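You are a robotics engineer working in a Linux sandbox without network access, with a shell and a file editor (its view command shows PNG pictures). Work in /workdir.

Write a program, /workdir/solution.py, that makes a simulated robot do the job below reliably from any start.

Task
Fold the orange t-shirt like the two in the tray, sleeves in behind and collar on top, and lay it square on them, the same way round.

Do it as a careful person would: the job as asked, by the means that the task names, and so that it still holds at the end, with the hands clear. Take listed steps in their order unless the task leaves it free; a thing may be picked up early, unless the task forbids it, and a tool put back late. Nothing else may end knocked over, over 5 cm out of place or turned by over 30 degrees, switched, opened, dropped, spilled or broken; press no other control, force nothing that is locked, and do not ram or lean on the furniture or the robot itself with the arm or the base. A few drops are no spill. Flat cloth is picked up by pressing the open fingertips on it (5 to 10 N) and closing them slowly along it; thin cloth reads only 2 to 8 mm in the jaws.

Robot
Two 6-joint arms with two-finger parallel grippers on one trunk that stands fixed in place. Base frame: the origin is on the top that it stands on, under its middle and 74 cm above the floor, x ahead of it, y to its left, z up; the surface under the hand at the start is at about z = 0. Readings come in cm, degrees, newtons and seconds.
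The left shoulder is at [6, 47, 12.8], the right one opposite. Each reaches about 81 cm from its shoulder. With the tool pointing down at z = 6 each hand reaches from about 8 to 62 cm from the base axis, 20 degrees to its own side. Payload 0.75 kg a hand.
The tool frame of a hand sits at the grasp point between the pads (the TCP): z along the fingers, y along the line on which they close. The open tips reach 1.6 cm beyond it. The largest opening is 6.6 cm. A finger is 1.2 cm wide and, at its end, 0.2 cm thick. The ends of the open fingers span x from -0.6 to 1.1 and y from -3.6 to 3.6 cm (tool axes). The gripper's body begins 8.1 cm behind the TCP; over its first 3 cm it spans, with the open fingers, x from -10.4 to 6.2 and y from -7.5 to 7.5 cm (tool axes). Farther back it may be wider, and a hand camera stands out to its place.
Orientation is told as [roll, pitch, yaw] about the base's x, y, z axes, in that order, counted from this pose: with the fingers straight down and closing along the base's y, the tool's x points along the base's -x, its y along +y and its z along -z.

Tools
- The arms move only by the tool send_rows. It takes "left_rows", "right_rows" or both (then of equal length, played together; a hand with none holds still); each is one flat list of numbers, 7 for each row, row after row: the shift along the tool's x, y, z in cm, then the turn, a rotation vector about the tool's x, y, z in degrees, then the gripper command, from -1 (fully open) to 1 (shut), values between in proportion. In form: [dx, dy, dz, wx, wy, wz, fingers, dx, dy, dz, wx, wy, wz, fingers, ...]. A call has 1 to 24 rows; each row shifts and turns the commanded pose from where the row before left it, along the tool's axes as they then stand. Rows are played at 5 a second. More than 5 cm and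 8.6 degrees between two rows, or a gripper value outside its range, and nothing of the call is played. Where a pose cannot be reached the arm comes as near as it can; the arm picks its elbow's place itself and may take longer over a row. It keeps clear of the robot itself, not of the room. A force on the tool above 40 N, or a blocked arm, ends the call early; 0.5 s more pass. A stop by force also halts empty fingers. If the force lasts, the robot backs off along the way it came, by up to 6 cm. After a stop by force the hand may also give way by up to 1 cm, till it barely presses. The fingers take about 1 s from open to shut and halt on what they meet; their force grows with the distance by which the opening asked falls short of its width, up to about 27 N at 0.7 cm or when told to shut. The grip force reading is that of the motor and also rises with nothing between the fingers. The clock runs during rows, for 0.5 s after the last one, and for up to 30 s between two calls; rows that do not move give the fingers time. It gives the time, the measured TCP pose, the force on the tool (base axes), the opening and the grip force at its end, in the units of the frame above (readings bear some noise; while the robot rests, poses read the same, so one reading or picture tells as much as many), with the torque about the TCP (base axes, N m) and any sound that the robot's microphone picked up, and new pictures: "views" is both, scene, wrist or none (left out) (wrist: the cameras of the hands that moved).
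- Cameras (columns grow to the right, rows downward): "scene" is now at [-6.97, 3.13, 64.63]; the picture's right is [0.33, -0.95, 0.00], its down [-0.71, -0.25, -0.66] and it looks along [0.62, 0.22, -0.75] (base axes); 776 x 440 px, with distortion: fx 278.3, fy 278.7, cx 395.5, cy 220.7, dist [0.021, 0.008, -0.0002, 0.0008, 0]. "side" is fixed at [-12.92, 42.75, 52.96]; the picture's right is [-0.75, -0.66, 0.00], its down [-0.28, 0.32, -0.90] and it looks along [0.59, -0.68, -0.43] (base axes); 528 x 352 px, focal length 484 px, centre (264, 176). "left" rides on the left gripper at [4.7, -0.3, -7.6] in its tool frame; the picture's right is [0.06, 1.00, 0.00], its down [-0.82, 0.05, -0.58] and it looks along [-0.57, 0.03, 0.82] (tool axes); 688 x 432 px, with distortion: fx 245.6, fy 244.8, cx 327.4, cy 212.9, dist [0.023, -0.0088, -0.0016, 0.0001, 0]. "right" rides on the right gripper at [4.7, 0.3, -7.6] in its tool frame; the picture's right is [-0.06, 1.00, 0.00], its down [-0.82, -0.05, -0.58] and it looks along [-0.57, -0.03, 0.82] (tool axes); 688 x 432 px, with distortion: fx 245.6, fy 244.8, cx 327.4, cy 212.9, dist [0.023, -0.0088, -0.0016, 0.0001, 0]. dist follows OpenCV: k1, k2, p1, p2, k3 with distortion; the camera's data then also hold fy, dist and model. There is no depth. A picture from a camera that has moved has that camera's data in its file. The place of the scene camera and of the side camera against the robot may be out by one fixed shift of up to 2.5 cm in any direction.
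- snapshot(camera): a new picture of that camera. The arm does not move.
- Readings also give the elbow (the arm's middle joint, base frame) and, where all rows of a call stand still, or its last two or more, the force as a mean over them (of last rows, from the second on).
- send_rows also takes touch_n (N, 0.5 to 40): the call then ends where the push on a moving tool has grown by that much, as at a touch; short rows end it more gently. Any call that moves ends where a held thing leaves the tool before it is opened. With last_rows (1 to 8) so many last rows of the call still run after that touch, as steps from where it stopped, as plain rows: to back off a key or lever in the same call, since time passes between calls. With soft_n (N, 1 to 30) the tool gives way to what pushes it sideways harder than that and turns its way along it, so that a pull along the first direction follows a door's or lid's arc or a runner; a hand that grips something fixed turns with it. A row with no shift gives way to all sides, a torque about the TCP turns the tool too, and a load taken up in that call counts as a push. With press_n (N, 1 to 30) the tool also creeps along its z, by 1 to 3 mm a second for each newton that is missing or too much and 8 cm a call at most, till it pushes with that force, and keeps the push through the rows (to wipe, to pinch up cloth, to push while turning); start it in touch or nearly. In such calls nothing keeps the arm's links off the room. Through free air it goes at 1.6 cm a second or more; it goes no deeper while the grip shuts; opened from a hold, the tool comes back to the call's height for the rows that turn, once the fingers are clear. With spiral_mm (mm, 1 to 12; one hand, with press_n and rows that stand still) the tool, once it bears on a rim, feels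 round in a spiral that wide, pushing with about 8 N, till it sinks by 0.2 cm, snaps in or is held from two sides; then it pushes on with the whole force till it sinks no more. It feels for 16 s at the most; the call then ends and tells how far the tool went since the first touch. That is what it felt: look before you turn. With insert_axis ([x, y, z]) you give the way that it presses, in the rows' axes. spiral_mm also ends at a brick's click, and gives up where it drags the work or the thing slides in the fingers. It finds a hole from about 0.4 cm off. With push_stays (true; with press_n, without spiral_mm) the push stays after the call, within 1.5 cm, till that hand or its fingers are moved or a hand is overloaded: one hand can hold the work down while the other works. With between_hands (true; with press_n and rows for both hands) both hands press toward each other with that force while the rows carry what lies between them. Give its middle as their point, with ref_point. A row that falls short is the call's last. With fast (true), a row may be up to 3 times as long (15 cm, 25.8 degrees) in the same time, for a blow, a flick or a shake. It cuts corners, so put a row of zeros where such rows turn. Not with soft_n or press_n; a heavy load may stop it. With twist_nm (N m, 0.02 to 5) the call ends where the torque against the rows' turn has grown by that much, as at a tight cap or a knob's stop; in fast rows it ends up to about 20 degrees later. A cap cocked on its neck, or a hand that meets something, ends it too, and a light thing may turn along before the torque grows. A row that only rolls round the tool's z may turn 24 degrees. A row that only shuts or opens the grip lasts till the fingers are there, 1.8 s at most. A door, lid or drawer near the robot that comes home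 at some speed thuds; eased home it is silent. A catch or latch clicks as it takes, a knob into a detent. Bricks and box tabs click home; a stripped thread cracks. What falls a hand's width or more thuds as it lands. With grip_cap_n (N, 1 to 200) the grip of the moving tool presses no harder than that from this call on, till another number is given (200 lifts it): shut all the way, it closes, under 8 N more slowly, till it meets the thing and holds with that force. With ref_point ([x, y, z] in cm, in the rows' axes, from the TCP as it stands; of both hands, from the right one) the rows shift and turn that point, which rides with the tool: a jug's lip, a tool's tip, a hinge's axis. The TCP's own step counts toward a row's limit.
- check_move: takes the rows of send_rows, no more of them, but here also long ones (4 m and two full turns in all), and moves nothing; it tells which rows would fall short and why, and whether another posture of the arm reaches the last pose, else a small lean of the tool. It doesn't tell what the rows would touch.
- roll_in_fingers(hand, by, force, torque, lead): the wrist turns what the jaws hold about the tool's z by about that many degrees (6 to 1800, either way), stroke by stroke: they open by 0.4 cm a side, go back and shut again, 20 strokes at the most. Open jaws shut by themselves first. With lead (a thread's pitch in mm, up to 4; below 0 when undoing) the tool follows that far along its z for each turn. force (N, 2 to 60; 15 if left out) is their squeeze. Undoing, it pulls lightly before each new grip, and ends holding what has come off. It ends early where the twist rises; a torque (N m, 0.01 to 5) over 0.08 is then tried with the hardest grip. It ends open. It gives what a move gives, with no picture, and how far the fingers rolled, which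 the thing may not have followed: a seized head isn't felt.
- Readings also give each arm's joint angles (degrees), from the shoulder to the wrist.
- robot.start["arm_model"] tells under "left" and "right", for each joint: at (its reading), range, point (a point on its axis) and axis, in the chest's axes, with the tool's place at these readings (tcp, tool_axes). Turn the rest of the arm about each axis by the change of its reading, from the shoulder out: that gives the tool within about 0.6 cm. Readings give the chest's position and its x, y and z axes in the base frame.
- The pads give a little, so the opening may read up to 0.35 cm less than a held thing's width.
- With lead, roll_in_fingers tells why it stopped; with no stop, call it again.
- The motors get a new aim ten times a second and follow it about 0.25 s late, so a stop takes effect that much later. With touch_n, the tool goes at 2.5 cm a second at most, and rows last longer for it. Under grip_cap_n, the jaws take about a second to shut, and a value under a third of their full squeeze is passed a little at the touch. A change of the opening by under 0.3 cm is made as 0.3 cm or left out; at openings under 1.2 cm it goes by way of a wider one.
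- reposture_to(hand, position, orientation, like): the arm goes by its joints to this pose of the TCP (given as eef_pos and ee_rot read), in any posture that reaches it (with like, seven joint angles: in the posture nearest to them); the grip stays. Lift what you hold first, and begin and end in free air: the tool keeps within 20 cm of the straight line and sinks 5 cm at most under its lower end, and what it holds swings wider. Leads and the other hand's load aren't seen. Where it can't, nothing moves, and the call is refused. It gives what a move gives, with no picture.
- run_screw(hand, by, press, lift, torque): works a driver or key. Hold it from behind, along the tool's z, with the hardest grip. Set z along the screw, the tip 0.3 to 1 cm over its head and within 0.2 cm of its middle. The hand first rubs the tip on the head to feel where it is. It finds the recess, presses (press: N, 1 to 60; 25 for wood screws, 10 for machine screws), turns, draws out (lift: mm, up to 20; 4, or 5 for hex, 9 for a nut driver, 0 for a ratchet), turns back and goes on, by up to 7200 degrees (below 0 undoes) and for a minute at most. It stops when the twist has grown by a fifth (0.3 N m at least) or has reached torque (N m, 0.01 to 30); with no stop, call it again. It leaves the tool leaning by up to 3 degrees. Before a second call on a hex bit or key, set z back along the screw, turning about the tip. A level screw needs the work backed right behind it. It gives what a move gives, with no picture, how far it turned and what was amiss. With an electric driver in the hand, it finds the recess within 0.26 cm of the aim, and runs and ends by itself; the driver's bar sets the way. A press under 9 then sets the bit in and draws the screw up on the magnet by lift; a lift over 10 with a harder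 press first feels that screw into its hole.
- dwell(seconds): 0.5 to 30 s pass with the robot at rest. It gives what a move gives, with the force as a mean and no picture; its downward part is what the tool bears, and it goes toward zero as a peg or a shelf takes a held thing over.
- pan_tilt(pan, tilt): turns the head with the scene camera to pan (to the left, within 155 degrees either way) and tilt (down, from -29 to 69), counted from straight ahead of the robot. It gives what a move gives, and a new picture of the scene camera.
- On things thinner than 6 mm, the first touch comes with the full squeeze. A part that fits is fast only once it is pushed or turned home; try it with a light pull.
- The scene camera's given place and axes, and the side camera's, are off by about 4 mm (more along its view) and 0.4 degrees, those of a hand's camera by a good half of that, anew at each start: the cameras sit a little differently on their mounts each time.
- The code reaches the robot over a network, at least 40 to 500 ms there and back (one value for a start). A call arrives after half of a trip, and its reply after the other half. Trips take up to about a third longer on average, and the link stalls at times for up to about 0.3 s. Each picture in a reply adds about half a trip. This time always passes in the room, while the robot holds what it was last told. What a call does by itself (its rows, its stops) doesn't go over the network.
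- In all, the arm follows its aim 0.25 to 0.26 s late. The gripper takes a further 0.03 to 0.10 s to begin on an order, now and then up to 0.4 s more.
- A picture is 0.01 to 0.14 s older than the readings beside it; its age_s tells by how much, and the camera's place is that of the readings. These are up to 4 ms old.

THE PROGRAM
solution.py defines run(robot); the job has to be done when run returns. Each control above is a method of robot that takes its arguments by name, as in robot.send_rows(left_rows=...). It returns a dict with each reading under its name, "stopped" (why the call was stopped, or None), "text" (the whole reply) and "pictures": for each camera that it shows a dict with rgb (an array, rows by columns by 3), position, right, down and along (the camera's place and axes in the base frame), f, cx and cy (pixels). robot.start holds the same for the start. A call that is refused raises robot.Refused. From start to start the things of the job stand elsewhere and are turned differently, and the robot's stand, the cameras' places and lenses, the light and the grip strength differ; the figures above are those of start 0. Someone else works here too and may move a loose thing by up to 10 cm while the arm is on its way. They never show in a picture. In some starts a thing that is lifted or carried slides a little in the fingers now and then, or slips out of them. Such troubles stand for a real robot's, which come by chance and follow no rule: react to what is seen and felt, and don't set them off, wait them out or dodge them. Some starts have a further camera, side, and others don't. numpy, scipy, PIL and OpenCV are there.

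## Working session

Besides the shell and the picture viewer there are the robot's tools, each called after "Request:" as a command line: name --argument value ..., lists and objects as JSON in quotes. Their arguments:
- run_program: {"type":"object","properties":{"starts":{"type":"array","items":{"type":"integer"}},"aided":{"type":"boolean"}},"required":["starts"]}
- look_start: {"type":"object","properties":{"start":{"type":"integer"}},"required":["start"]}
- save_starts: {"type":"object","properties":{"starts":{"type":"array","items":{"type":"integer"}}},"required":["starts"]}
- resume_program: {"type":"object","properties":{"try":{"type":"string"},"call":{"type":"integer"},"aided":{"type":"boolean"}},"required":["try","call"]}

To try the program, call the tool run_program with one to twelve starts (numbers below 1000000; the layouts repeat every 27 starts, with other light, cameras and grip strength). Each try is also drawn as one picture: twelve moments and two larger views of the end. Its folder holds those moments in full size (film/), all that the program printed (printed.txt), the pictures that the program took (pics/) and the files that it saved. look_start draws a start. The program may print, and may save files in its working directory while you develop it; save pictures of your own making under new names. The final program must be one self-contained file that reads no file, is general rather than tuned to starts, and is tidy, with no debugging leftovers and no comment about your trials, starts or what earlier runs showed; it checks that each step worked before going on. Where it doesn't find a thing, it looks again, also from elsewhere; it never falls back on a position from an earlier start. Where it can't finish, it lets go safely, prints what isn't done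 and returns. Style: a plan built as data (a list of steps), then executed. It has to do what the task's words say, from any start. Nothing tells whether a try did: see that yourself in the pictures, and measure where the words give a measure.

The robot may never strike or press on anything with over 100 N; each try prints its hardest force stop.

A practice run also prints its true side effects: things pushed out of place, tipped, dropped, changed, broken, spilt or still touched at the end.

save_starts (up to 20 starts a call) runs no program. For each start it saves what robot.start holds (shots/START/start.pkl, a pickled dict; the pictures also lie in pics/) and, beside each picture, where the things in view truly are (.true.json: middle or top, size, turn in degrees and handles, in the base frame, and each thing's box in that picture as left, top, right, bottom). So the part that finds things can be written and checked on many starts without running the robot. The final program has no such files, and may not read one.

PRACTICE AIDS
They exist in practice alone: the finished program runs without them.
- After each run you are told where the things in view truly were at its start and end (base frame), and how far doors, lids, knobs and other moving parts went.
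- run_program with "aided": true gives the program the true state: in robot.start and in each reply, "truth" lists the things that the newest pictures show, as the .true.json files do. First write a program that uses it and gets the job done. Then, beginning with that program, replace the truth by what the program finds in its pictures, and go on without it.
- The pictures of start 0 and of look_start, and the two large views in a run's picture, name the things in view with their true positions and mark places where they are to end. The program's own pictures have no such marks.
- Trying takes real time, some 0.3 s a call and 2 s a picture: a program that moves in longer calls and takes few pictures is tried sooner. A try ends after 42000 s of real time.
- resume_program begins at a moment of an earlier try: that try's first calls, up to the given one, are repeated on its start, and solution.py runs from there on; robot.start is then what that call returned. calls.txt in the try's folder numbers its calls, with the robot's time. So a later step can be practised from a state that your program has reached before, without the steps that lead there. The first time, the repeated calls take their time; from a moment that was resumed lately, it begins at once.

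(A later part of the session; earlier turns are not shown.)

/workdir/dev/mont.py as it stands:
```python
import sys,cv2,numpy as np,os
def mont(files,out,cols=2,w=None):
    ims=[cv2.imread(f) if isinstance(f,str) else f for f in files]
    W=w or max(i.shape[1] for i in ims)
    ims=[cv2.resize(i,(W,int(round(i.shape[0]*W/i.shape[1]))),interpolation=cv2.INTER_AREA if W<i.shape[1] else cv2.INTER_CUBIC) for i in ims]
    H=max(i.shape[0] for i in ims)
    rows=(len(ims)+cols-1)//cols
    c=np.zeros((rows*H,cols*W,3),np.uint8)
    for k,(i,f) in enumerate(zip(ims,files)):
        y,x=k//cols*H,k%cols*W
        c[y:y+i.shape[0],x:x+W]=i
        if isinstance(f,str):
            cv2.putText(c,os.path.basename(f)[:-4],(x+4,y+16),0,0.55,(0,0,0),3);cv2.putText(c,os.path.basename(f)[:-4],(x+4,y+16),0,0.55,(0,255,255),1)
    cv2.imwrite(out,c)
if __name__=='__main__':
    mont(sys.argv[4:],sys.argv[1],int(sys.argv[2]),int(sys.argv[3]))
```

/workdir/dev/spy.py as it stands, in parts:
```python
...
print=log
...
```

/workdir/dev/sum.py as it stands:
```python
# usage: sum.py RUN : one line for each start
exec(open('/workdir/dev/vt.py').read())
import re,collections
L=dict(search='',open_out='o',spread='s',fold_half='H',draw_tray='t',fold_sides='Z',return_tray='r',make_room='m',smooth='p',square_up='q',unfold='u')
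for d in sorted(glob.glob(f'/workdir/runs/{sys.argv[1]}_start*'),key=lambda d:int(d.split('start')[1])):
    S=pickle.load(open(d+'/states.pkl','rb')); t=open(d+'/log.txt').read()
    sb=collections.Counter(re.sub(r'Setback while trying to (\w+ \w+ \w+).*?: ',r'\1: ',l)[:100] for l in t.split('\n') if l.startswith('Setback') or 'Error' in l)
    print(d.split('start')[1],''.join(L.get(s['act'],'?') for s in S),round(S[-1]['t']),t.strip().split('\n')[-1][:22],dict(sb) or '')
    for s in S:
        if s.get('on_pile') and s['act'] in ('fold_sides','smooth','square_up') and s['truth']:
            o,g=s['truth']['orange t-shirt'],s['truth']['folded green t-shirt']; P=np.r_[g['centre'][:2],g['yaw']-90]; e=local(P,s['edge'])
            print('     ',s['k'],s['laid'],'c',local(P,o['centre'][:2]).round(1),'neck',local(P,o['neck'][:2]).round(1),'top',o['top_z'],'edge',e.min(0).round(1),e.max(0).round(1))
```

Request:
run_program --starts '[54,55,56,59,60,61,63,64,65,72,75,76]' --aided true

```text
start 54: the program ran to its end; ended at 178 s after 65 calls; force stops 0; side effects: none; picture: runs/032_start54/film.png
truly, at the start (base frame, cm): orange t-shirt middle [31.6, -2.0, 3.4], its own corners (two of the hem, then the upper outer ends) [[34.9, 1.8, 0.1], [32.6, -4.4, 0.1], [31.4, -11.4, 0.1], [30.4, 5.8, 0.1]], the middle of its top edge [31.8, -5.3, 6.2], 18% lying open; folded green t-shirt middle [35.6, 38.9, 3.5], turned 86.0 degrees; folded blue t-shirt middle [34.6, 38.9, 1.4], turned 84.0 degrees; ironing tray middle [36.3, 38.4, 0.7], turned 85.0 degrees
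truly, at the end (base frame, cm): orange t-shirt middle [36.2, 39.6, 5.9], its own corners (two of the hem, then the upper outer ends) [[25.2, 38.2, 4.7], [28.2, 41.5, 4.7], [34.5, 36.2, 5.2], [33.6, 44.1, 5.5]], the middle of its top edge [25.5, 40.0, 5.1], 25% lying open; folded green t-shirt middle [35.6, 39.2, 3.5], turned 84.0 degrees; folded blue t-shirt middle [34.6, 39.4, 1.4], turned 82.0 degrees; ironing tray middle [36.1, 38.7, 0.7], turned 83.0 degrees

start 55: the program ran to its end; ended at 147 s after 59 calls; force stops 0; side effects: wash tray was pushed out of place; picture: runs/032_start55/film.png
truly, at the start (base frame, cm): orange t-shirt middle [26.5, -2.3, 3.4], its own corners (two of the hem, then the upper outer ends) [[27.7, 2.6, 0.1], [28.3, -4.1, 0.1], [30.4, -10.9, 0.1], [21.9, 4.2, 0.1]], the middle of its top edge [28.0, -5.2, 6.2], 18% lying open; folded green t-shirt middle [33.9, 35.4, 3.5], turned 93.0 degrees; folded blue t-shirt middle [32.7, 34.4, 1.4], turned 90.0 degrees; ironing tray middle [34.6, 35.0, 0.7], turned 92.0 degrees
truly, at the end (base frame, cm): orange t-shirt middle [34.0, 22.7, 6.2], its own corners (two of the hem, then the upper outer ends) [[32.3, 14.9, 5.7], [31.5, 13.9, 4.7], [36.0, 20.2, 4.7], [31.6, 20.6, 6.9]], the middle of its top edge [31.4, 12.3, 5.2], 27% lying open; folded green t-shirt middle [33.9, 21.5, 3.5], turned 161.0 degrees; folded blue t-shirt middle [33.7, 20.5, 1.4], turned 159.0 degrees; ironing tray middle [34.6, 22.0, 0.7], turned 160.0 degrees

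start 56: the program ran to its end; ended at 158 s after 65 calls; force stops 0; side effects: none; picture: runs/032_start56/film.png
truly, at the start (base frame, cm): orange t-shirt middle [35.4, -10.6, 3.4], its own corners (two of the hem, then the upper outer ends) [[38.4, -6.6, 0.1], [36.5, -13.0, 0.1], [35.9, -20.0, 0.1], [33.5, -2.9, 0.1]], the middle of its top edge [35.8, -13.9, 6.2], 18% lying open; folded green t-shirt middle [35.9, 30.4, 3.5], turned 90.0 degrees; folded blue t-shirt middle [34.9, 30.5, 1.4], turned 88.0 degrees; ironing tray middle [36.6, 29.9, 0.7], turned 89.0 degrees
truly, at the end (base frame, cm): orange t-shirt middle [37.0, 29.1, 6.1], its own corners (two of the hem, then the upper outer ends) [[28.3, 25.4, 4.8], [28.9, 28.9, 5.1], [36.0, 24.7, 4.8], [33.1, 29.0, 6.7]], the middle of its top edge [26.8, 27.1, 4.7], 27% lying open; folded green t-shirt middle [35.9, 28.5, 3.5], turned 97.0 degrees; folded blue t-shirt middle [35.0, 28.0, 1.4], turned 95.0 degrees; ironing tray middle [36.7, 28.2, 0.7], turned 96.0 degrees

start 59: the program ran to its end; ended at 22 s after 15 calls; force stops 0; side effects: none; picture: runs/032_start59/film.png
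truly, at the start (base frame, cm): orange t-shirt middle [38.2, 10.7, 3.4], its own corners (two of the hem, then the upper outer ends) [[40.7, 15.0, 0.1], [39.6, 8.5, 0.1], [39.7, 1.3, 0.1], [35.5, 18.1, 0.1]], the middle of its top edge [38.9, 7.4, 6.2], 18% lying open; folded green t-shirt middle [39.9, 44.2, 3.5], turned 90.0 degrees; folded blue t-shirt middle [38.9, 44.3, 1.4], turned 87.0 degrees; ironing tray middle [40.6, 43.8, 0.7], turned 89.0 degrees
truly, at the end (base frame, cm): orange t-shirt middle [38.2, 10.7, 3.4], its own corners (two of the hem, then the upper outer ends) [[40.7, 15.0, 0.1], [39.6, 8.5, 0.1], [39.7, 1.3, 0.1], [35.5, 18.1, 0.1]], the middle of its top edge [38.9, 7.4, 6.2], 18% lying open; folded green t-shirt middle [39.9, 44.2, 3.5], turned 90.0 degrees; folded blue t-shirt middle [38.9, 44.3, 1.4], turned 87.0 degrees; ironing tray middle [40.6, 43.8, 0.7], turned 89.0 degrees

start 60: the program ran to its end; ended at 172 s after 66 calls; force stops 0; side effects: none; picture: runs/032_start60/film.png
truly, at the start (base frame, cm): orange t-shirt middle [27.5, 0.1, 3.4], its own corners (two of the hem, then the upper outer ends) [[29.6, 4.7, 0.1], [29.1, -1.9, 0.1], [29.9, -9.0, 0.1], [24.2, 7.3, 0.1]], the middle of its top edge [28.6, -3.0, 6.2], 18% lying open; folded green t-shirt middle [36.1, 35.9, 3.5], turned 83.0 degrees; folded blue t-shirt middle [35.2, 36.0, 1.4], turned 81.0 degrees; ironing tray middle [36.8, 35.3, 0.7], turned 82.0 degrees
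truly, at the end (base frame, cm): orange t-shirt middle [36.0, 35.5, 5.9], its own corners (two of the hem, then the upper outer ends) [[26.0, 31.5, 4.9], [28.3, 35.8, 4.7], [36.2, 33.9, 5.3], [33.4, 38.5, 6.1]], the middle of its top edge [24.3, 34.3, 5.0], 28% lying open; folded green t-shirt middle [35.9, 34.8, 3.5], turned 87.0 degrees; folded blue t-shirt middle [34.9, 35.1, 1.4], turned 84.0 degrees; ironing tray middle [36.5, 34.3, 0.7], turned 85.0 degrees

start 61: the program ran to its end; ended at 250 s after 94 calls; force stops 0; side effects: none; picture: runs/032_start61/film.png
truly, at the start (base frame, cm): orange t-shirt middle [31.3, 2.3, 3.4], its own corners (two of the hem, then the upper outer ends) [[33.1, 7.0, 0.1], [33.0, 0.4, 0.1], [34.3, -6.6, 0.1], [27.5, 9.3, 0.1]], the middle of its top edge [32.6, -0.8, 6.2], 18% lying open; folded green t-shirt middle [36.1, 44.7, 3.5], turned 100.0 degrees; folded blue t-shirt middle [35.0, 43.5, 1.4], turned 97.0 degrees; ironing tray middle [36.8, 44.4, 0.7], turned 98.0 degrees
truly, at the end (base frame, cm): orange t-shirt middle [36.7, 43.9, 6.2], its own corners (two of the hem, then the upper outer ends) [[27.2, 37.4, 4.7], [30.9, 40.8, 4.7], [37.7, 39.7, 4.6], [33.3, 46.5, 5.7]], the middle of its top edge [26.3, 41.8, 5.2], 26% lying open; folded green t-shirt middle [36.2, 43.5, 3.5], turned 101.0 degrees; folded blue t-shirt middle [35.1, 42.3, 1.4], turned 98.0 degrees; ironing tray middle [36.8, 43.2, 0.7], turned 100.0 degrees

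start 63: the program ran to its end; ended at 184 s after 70 calls; force stops 0; side effects: none; picture: runs/032_start63/film.png
truly, at the start (base frame, cm): orange t-shirt middle [39.3, -2.4, 3.4], its own corners (two of the hem, then the upper outer ends) [[41.2, 2.3, 0.1], [41.0, -4.3, 0.1], [42.1, -11.4, 0.1], [35.7, 4.7, 0.1]], the middle of its top edge [40.5, -5.5, 6.2], 18% lying open; folded green t-shirt middle [34.8, 41.9, 3.5], turned 78.0 degrees; folded blue t-shirt middle [33.8, 41.8, 1.4], turned 75.0 degrees; ironing tray middle [35.3, 41.3, 0.7], turned 77.0 degrees
truly, at the end (base frame, cm): orange t-shirt middle [35.8, 42.1, 5.7], its own corners (two of the hem, then the upper outer ends) [[24.0, 42.2, 4.8], [29.1, 44.3, 4.9], [34.7, 37.6, 5.0], [34.8, 43.7, 5.6]], the middle of its top edge [25.2, 44.5, 5.3], 27% lying open; folded green t-shirt middle [34.6, 40.8, 3.5], turned 75.0 degrees; folded blue t-shirt middle [33.6, 40.6, 1.4], turned 73.0 degrees; ironing tray middle [35.5, 41.1, 0.7], turned 76.0 degrees

start 64: the program ran to its end; ended at 210 s after 83 calls; force stops 0; side effects: none; picture: runs/032_start64/film.png
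truly, at the start (base frame, cm): orange t-shirt middle [28.3, -14.4, 3.4], its own corners (two of the hem, then the upper outer ends) [[31.8, -10.8, 0.1], [29.1, -16.9, 0.1], [27.5, -23.8, 0.1], [27.5, -6.5, 0.1]], the middle of its top edge [28.2, -17.7, 6.2], 18% lying open; folded green t-shirt middle [31.0, 26.4, 3.5], turned 76.0 degrees; folded blue t-shirt middle [30.0, 26.4, 1.4], turned 73.0 degrees; ironing tray middle [31.5, 25.8, 0.7], turned 74.0 degrees
truly, at the end (base frame, cm): orange t-shirt middle [32.6, 26.6, 5.9], its own corners (two of the hem, then the upper outer ends) [[23.9, 26.6, 5.5], [23.6, 30.9, 4.7], [27.8, 24.6, 4.7], [32.2, 30.9, 6.5]], the middle of its top edge [22.2, 29.5, 5.6], 28% lying open; folded green t-shirt middle [32.0, 26.4, 3.5], turned 74.0 degrees; folded blue t-shirt middle [31.1, 26.2, 1.4], turned 71.0 degrees; ironing tray middle [32.5, 25.8, 0.7], turned 73.0 degrees

start 65: the program ran to its end; ended at 150 s after 63 calls; force stops 0; side effects: none; picture: runs/032_start65/film.png
truly, at the start (base frame, cm): orange t-shirt middle [36.3, 11.9, 3.4], its own corners (two of the hem, then the upper outer ends) [[39.7, 15.7, 0.1], [37.3, 9.5, 0.1], [36.1, 2.5, 0.1], [35.1, 19.7, 0.1]], the middle of its top edge [36.5, 8.6, 6.2], 18% lying open; folded green t-shirt middle [34.4, 44.5, 3.5], turned 102.0 degrees; folded blue t-shirt middle [33.3, 43.6, 1.4], turned 99.0 degrees; ironing tray middle [35.2, 44.2, 0.7], turned 101.0 degrees
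truly, at the end (base frame, cm): orange t-shirt middle [33.8, 44.1, 5.7], its own corners (two of the hem, then the upper outer ends) [[26.3, 35.2, 5.1], [24.1, 44.2, 5.1], [28.3, 38.9, 4.7], [32.1, 46.4, 5.9]], the middle of its top edge [24.5, 40.1, 5.5], 28% lying open; folded green t-shirt middle [34.3, 44.0, 3.5], turned 105.0 degrees; folded blue t-shirt middle [33.3, 42.7, 1.4], turned 103.0 degrees; ironing tray middle [35.3, 43.7, 0.7], turned 103.0 degrees

start 72: the program ran to its end; ended at 150 s after 58 calls; force stops 0; side effects: wash tray was pushed out of place; picture: runs/032_start72/film.png
truly, at the start (base frame, cm): orange t-shirt middle [38.4, 5.5, 3.4], its own corners (two of the hem, then the upper outer ends) [[41.4, 9.5, 0.1], [39.6, 3.2, 0.1], [38.8, -3.9, 0.1], [36.7, 13.3, 0.1]], the middle of its top edge [38.8, 2.2, 6.2], 18% lying open; folded green t-shirt middle [46.4, 38.9, 3.5], turned 73.0 degrees; folded blue t-shirt middle [45.4, 39.2, 1.4], turned 71.0 degrees; ironing tray middle [46.9, 38.2, 0.7], turned 72.0 degrees
truly, at the end (base frame, cm): orange t-shirt middle [37.5, 20.4, 5.9], its own corners (two of the hem, then the upper outer ends) [[39.0, 31.6, 4.9], [42.2, 27.5, 4.7], [34.4, 21.4, 4.9], [39.9, 22.5, 6.7]], the middle of its top edge [39.9, 30.9, 6.1], 26% lying open; folded green t-shirt middle [36.7, 21.4, 3.5], turned -14.0 degrees; folded blue t-shirt middle [37.2, 22.3, 1.4], turned -17.0 degrees; ironing tray middle [37.0, 21.5, 0.7], turned -10.0 degrees

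start 75: the program ran to its end; ended at 145 s after 58 calls; force stops 0; side effects: wash tray was pushed out of place; picture: runs/032_start75/film.png
truly, at the start (base frame, cm): orange t-shirt middle [31.9, -0.5, 3.4], its own corners (two of the hem, then the upper outer ends) [[34.6, 3.7, 0.1], [33.1, -2.8, 0.1], [32.9, -9.9, 0.1], [29.6, 7.1, 0.1]], the middle of its top edge [32.5, -3.7, 6.2], 18% lying open; folded green t-shirt middle [32.2, 32.8, 3.5], turned 81.0 degrees; folded blue t-shirt middle [31.3, 33.1, 1.4], turned 78.0 degrees; ironing tray middle [32.8, 32.2, 0.7], turned 79.0 degrees
truly, at the end (base frame, cm): orange t-shirt middle [28.9, 21.7, 5.8], its own corners (two of the hem, then the upper outer ends) [[27.2, 11.6, 5.3], [21.8, 14.7, 4.7], [28.7, 15.7, 4.7], [25.6, 23.3, 6.0]], the middle of its top edge [24.4, 11.8, 5.0], 29% lying open; folded green t-shirt middle [29.0, 21.8, 3.5], turned 145.0 degrees; folded blue t-shirt middle [29.3, 20.9, 1.4], turned 143.0 degrees; ironing tray middle [29.8, 22.2, 0.7], turned 144.0 degrees

start 76: the program ran to its end; ended at 218 s after 74 calls; force stops 0; side effects: none; picture: runs/032_start76/film.png
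truly, at the start (base frame, cm): orange t-shirt middle [30.0, -5.0, 3.4], its own corners (two of the hem, then the upper outer ends) [[33.8, -1.7, 0.1], [30.7, -7.6, 0.1], [28.5, -14.3, 0.1], [29.9, 2.9, 0.1]], the middle of its top edge [29.7, -8.3, 6.2], 18% lying open; folded green t-shirt middle [37.9, 32.7, 3.5], turned 100.0 degrees; folded blue t-shirt middle [36.8, 31.7, 1.4], turned 97.0 degrees; ironing tray middle [38.7, 32.4, 0.7], turned 99.0 degrees
truly, at the end (base frame, cm): orange t-shirt middle [37.8, 33.4, 5.8], its own corners (two of the hem, then the upper outer ends) [[30.0, 26.9, 4.8], [27.7, 31.5, 5.7], [33.5, 29.0, 4.7], [37.0, 35.9, 5.8]], the middle of its top edge [28.3, 30.9, 5.6], 28% lying open; folded green t-shirt middle [37.8, 32.8, 3.5], turned 100.0 degrees; folded blue t-shirt middle [36.7, 31.7, 1.4], turned 97.0 degrees; ironing tray middle [38.6, 32.4, 0.7], turned 99.0 degrees
```

```bash
cd /workdir; python3 dev/sum.py 032; grep LAY runs/032*/log.txt | sed 's/runs.032_start//; s/.log.txt.LAY//'; python3 dev/zst.py 032; python3 dev/packets.py 032
```

```text
54 osHtZr 178 TIME UP 
      58 True c [0.7 0.5] neck [-10.   -0.1] top 9.3 edge [-10.2 -10.1] [10.9 10.4]
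55 oosHtZ 147 TIME UP {'open the shirt: the shirt seems to have been moved': 1}
      59 False c [1.2 0.3] neck [-9.5 -0.6] top 8.8 edge [-11.9 -10. ] [13.7 10.6]
56 osHtZr 157 The shirt lies folded  
      58 True c [1.1 0.5] neck [-9.2 -0.3] top 8.6 edge [-11.4 -10.5] [13.3 10.6]
59  16 Not done: find the shi 
60 osHtZr 171 The shirt lies folded  
      59 True c [0.1 0.8] neck [-11.5  -1.2] top 9.1 edge [-12.9  -9.7] [11.8 11.2]
61 oossossHHttZZrr 250 TIME UP {'open the shirt: the shirt seems to have been moved': 2, 'spread the shirt: a hand fell short of its place': 3, 'fold its lower: the shirt seems to have been moved': 1, 'draw the tray: the shirt seems to have been moved': 1, 'fold the sleeves: the shirt seems to have been moved': 1, 'put the tray: the shirt seems to have been moved': 1}
      83 True c [0.5 0.2] neck [-10.    0.1] top 10.7 edge [-11.9 -10.2] [10.4 10.7]
63 osHtZr 183 The shirt lies folded  
      63 True c [0.9 1.6] neck [-10.    1.2] top 8.2 edge [-10.8  -8.5] [11.8 11. ]
64 ossHtZrrr 210 The shirt lies folded  {'spread the shirt: a hand fell short of its place': 2, 'fold its lower: a hand fell short of its place': 1, 'put the tray: a hand has no hold on the tray': 1, 'put the tray: stopped in row 6 (left hand): the held thing left the tool; the commanded pose is now ': 1}
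      63 True c [0.4 0.4] neck [-10.4   0.2] top 8.7 edge [-11.2 -10. ] [11.6 10.4]
65 osHtZr 150 The shirt lies folded  
      56 True c [-0.4  0.3] neck [-10.5  -1.1] top 7.6 edge [-13.  -10.2] [11.6 10.3]
72 osHtZ 150 TIME UP 
      58 False c [0.8 1. ] neck [-10.    0.8] top 8.6 edge [-11.2  -9.9] [11.5 10.4]
75 osHtZ 145 TIME UP 
      58 False c [-0.1  0. ] neck [-10.8  -2. ] top 8.0 edge [-13.8 -10.6] [12.4 10. ]
76 ossHtZr 218 The shirt lies folded  
      67 True c [0.  0.5] neck [-9.7 -0.2] top 8.4 edge [-12.4  -9.4] [12.8 10.6]
54 1 1 [0.0, 0.0, 0.0] [[0.7, -1.9], [-3.6, 3.8], [-1.3, 3.2], [-0.4, -4.2]] [-0.6, -1.3, -0.5] True
54 1 1 [1.0, 9.7, 0.4] [[-0.6, 3.6], [-3.1, 4.1], [1.2, 3.2], [-2.2, -3.4]] [1.5, 2.1, 1.7] True
54 1 1 [-1.2, -5.8, -1.0] [[0.2, 0.6], [-3.4, 4.6], [-0.3, 3.2], [-1.7, -4.2]] [0.4, 0.2, 0.7] True
55 -1 -1 [0.0, 0.0, 0.0] [[0.2, -2.4], [-0.6, 0.6], [-1.1, 1.4], [1.8, -0.2]] [-1.1, -1.3, -1.5] True
55 -1 -1 [1.7, 9.7, 1.2] [[0.7, -0.4], [-0.8, 0.8], [1.4, 2.9], [0.1, -1.2]] [0.1, -0.5, 0.7] True
56 -1 -1 [0.0, 0.0, 0.0] [[-0.1, -1.9], [0.7, 0.6], [0.4, 1.4], [0.1, -1.7]] [-1.0, -0.9, 0.2] True
56 -1 -1 [1.5, 6.9, -0.1] [[0.7, -1.4], [0.4, 0.3], [-1.1, 0.9], [1.1, -1.2]] [-0.4, -1.0, -1.1] True
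56 -1 -1 [2.1, 14.8, 0.7] [[0.2, 1.1], [-0.1, 0.3], [1.9, 1.9], [0.1, -1.9]] [0.6, 0.5, 0.9] True
60 -1 -1 [0.0, 0.0, 0.0] [[-0.8, -1.7], [0.4, -0.4], [2.7, 1.7], [-0.9, -1.2]] [-1.3, -0.4, 1.8] False
60 -1 -1 [1.9, 3.2, -1.4] [[-0.3, -1.9], [0.7, -0.9], [-1.3, -0.1], [1.8, 0.3]] [-1.1, -0.8, -1.6] True
60 -1 -1 [3.6, 9.2, -0.2] [[0.2, 0.6], [0.7, -0.4], [1.4, 1.2], [0.3, -0.9]] [0.4, 0.2, 0.5] True
61 1 1 [0.0, 0.0, 0.0] [[0.7, 1.3], [4.2, 5.3], [2.4, 4.2], [-2.2, -1.9]] [1.0, 0.3, 2.3] True
61 1 1 [-1.5, -2.4, -1.8] [[-0.1, 0.6], [0.9, 4.8], [0.7, 4.2], [-0.7, -0.7]] [0.2, 0.3, 0.7] True
63 1 1 [0.0, 0.0, 0.0] [[0.2, -1.7], [-5.4, -2.9], [-0.6, -1.6], [-0.4, -6.9]] [-0.8, -0.9, -0.1] True
63 1 1 [1.2, 6.9, 0.1] [[0.4, 1.8], [-5.1, -2.9], [0.4, -1.8], [-0.7, -6.9]] [1.1, 0.7, 0.5] True
63 1 1 [-0.5, 1.7, -0.4] [[0.4, 1.8], [-5.1, -3.2], [0.9, -2.1], [-0.9, -6.6]] [1.1, 0.7, 0.9] True
63 1 1 [-2.1, -3.6, -1.1] [[-0.3, 0.8], [-4.8, -3.4], [0.7, -2.8], [-0.2, -5.9]] [0.2, 0.6, 0.4] True
64 1 1 [0.0, 0.0, 0.0] [[0.9, -0.4], [-1.3, -0.2], [-0.8, -1.3], [-0.2, -2.7]] [0.2, -0.7, -0.3] True
65 -1 -1 [0.0, 0.0, 0.0] [[-0.1, -0.4], [0.9, 0.8], [1.9, 2.2], [0.1, -0.9]] [-0.3, -0.2, 0.9] True
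65 -1 -1 [0.4, 1.3, -0.7] [[0.7, -0.4], [0.9, 0.6], [-0.1, 0.9], [1.1, -0.2]] [0.1, -0.5, -0.6] True
72 1 1 [0.0, 0.0, 0.0] [[-0.1, 1.6], [-1.8, -7.4], [-1.6, -8.3], [-2.2, -2.2]] [0.7, 0.8, 0.3] False
72 1 1 [-1.1, -6.2, -0.2] [[-1.1, 1.1], [-1.8, -7.4], [0.2, -7.8], [-2.9, -1.9]] [-0.0, 1.1, 1.5] False
72 1 1 [-1.1, -14.3, -1.5] [[-0.1, 1.1], [-1.6, -5.7], [-0.6, -7.3], [-0.7, -0.7]] [0.5, 0.6, 0.0] True
75 -1 -1 [0.0, 0.0, 0.0] [[-0.3, -0.7], [-0.1, -0.2], [3.2, 2.7], [0.6, -0.9]] [-0.5, -0.2, 1.3] True
75 -1 -1 [0.8, 1.3, -1.0] [[0.4, -0.9], [-0.3, -0.2], [0.2, 1.2], [1.8, 0.1]] [-0.3, -0.7, -0.8] True
75 -1 -1 [1.2, 6.4, -0.4] [[0.4, 0.3], [-0.1, -0.2], [0.4, 1.7], [1.3, -0.7]] [0.4, -0.0, -0.5] True
76 -1 -1 [0.0, 0.0, 0.0] [[1.9, -0.2], [-0.6, -0.2], [1.4, 1.4], [0.3, -1.4]] [0.9, -1.0, 0.5] True
76 -1 -1 [-1.3, 7.9, -0.4] [[-0.6, -0.7], [-0.3, -0.2], [-1.1, 0.9], [1.3, -0.4]] [-0.6, -0.0, -1.2] True
76 -1 -1 [-0.3, 8.2, 0.5] [[0.2, 0.3], [-0.6, -0.2], [-0.1, 1.7], [0.3, -1.4]] [0.2, 0.1, -0.2] False
id      col sd | far u(c,f) | held u(c,f) | v top(far,held) | v fold(far,held) | neck v,u | top | len sleeve(far,held) | grip u(c,f)
54:58    1 -1 |  -9.9  -7.5 |   8.4   6.5 |  -8.6 -10.1 |  10.1  10.8 | -10.0   0.1 |   9.3 |  22.1  20.6  20.1 |   8.9   9.6 True
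55:59   -1  1 |  -7.2  -7.5 |   9.0   7.1 | -10.0  -7.8 |  10.3  12.7 |  -9.5   0.6 |   8.8 |  23.4  19.3  22.6 |   9.8   9.3 False
56:58   -1  1 |  -8.4  -9.3 |   9.3   6.5 | -10.3  -7.1 |   9.1  12.5 |  -9.2   0.3 |   8.6 |  22.6  20.1  21.2 |   9.7   9.2 True
60:59   -1  1 |  -8.3  -8.2 |  10.2   6.8 | -10.9  -8.1 |   9.7  10.7 | -11.5   1.2 |   9.1 |  22.8  19.3  20.5 |   9.9   9.4 True
61:83    1 -1 |  -7.7  -7.2 |   8.8   7.7 | -10.0 -11.2 |   9.9   9.7 | -10.0  -0.1 |  10.7 |  21.7  21.7  18.1 |   8.8   9.7 True
63:63    1 -1 | -10.1 -10.3 |   7.5   5.6 |  -9.4 -10.4 |  10.5  10.9 | -10.0  -1.2 |   8.2 |  21.6  20.5  19.4 |   8.7   9.7 True
64:63    1 -1 |  -8.5  -9.6 |   9.5   7.8 | -10.9  -8.3 |   6.9  11.3 | -10.4  -0.2 |   8.7 |  22.6  21.6  20.6 |   8.9   9.7 True
65:56   -1  1 | -10.0  -8.1 |  10.2   7.3 | -11.4  -9.7 |   9.6  10.8 | -10.5   1.1 |   7.6 |  22.1  21.0  20.5 |   9.7   9.0 True
72:58    1 -1 |  -9.6  -7.1 |   9.2   5.7 |  -8.8  -8.6 |  11.9  11.0 | -10.0  -0.8 |   8.6 |  22.0  20.6  19.8 |   8.8   9.7 False
75:58   -1  1 |  -8.9  -8.4 |  10.1   7.3 | -11.9  -9.7 |   8.4  11.6 | -10.8   2.0 |   8.0 |  22.1  20.1  19.9 |   9.9   8.9 False
76:67   -1  1 |  -8.6  -8.7 |   9.2   7.3 | -11.7  -8.7 |   9.6  12.0 |  -9.7   0.2 |   8.4 |  22.3  20.0  21.0 |  10.0   8.9 True
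mean          |  -8.8  -8.4 |   9.2   6.9 | -10.3  -9.1 |   9.6  11.3 | -10.1   0.3 |   8.7 |  22.3  20.4  20.3 |   9.4   9.4
sd            |   0.9   1.0 |   0.8   0.7 |   1.1   1.2 |   1.2   0.8 |   0.6   0.9 |   0.8 |   0.5   0.8   1.1 |   0.5   0.3
22
```

View /workdir/tmp/m.png

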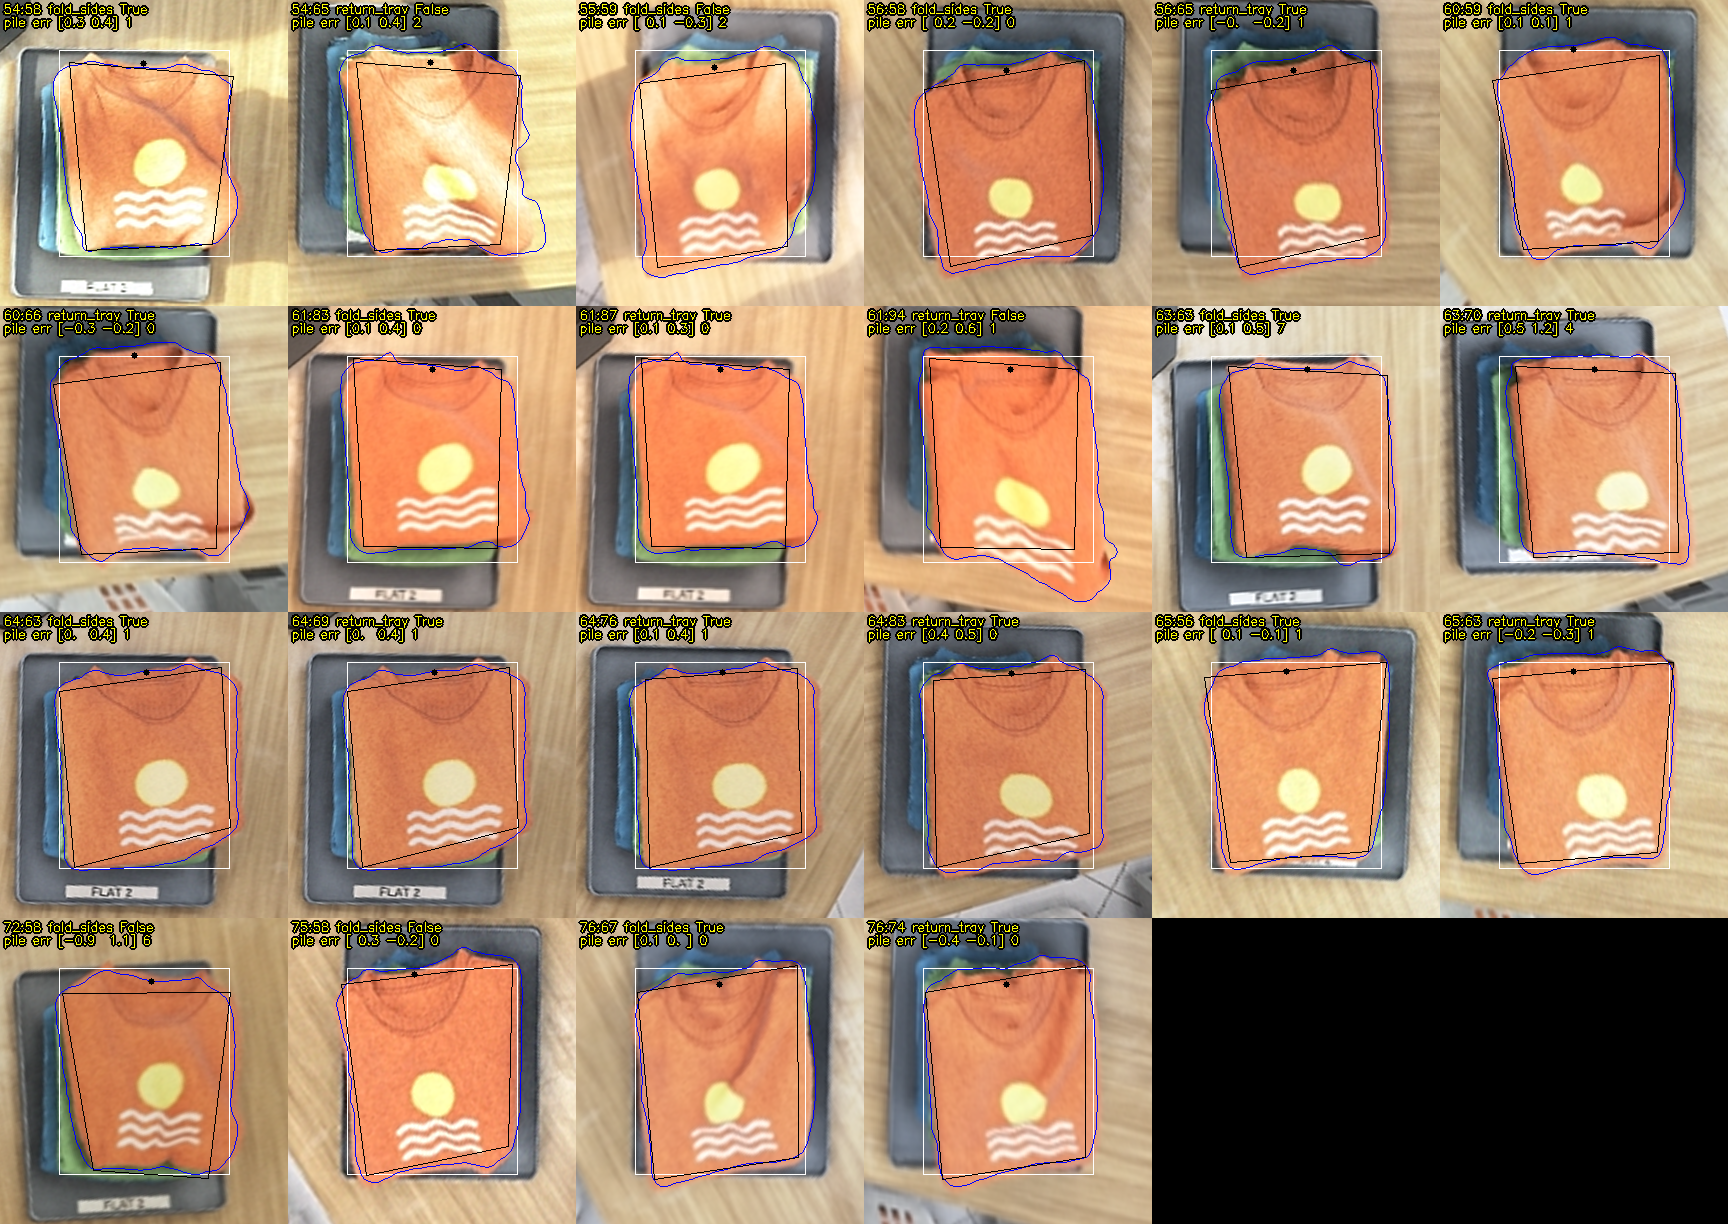

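```bash
cd /workdir && ls runs/032_start61/film | tr '\n' ' '; python3 - <<'E'
import cv2,sys,glob
sys.path.insert(0,'dev')
from mont import mont
im=cv2.imread('runs/032_start61/film.png'); print(im.shape)
for f in sorted(glob.glob('runs/032_start61/film/*'))[-3:]: print(f,cv2.imread(f).shape)
E
```

```text
00_0s.png 01_17s.png 02_43s.png 03_61s.png 04_79s.png 05_103s.png 06_123s.png 07_149s.png 08_171s.png 09_197s.png 10_226s.png 11_250s.png (1000, 1280, 3)
runs/032_start61/film/09_197s.png (400, 640, 3)
runs/032_start61/film/10_226s.png (400, 640, 3)
runs/032_start61/film/11_250s.png (400, 640, 3)
```

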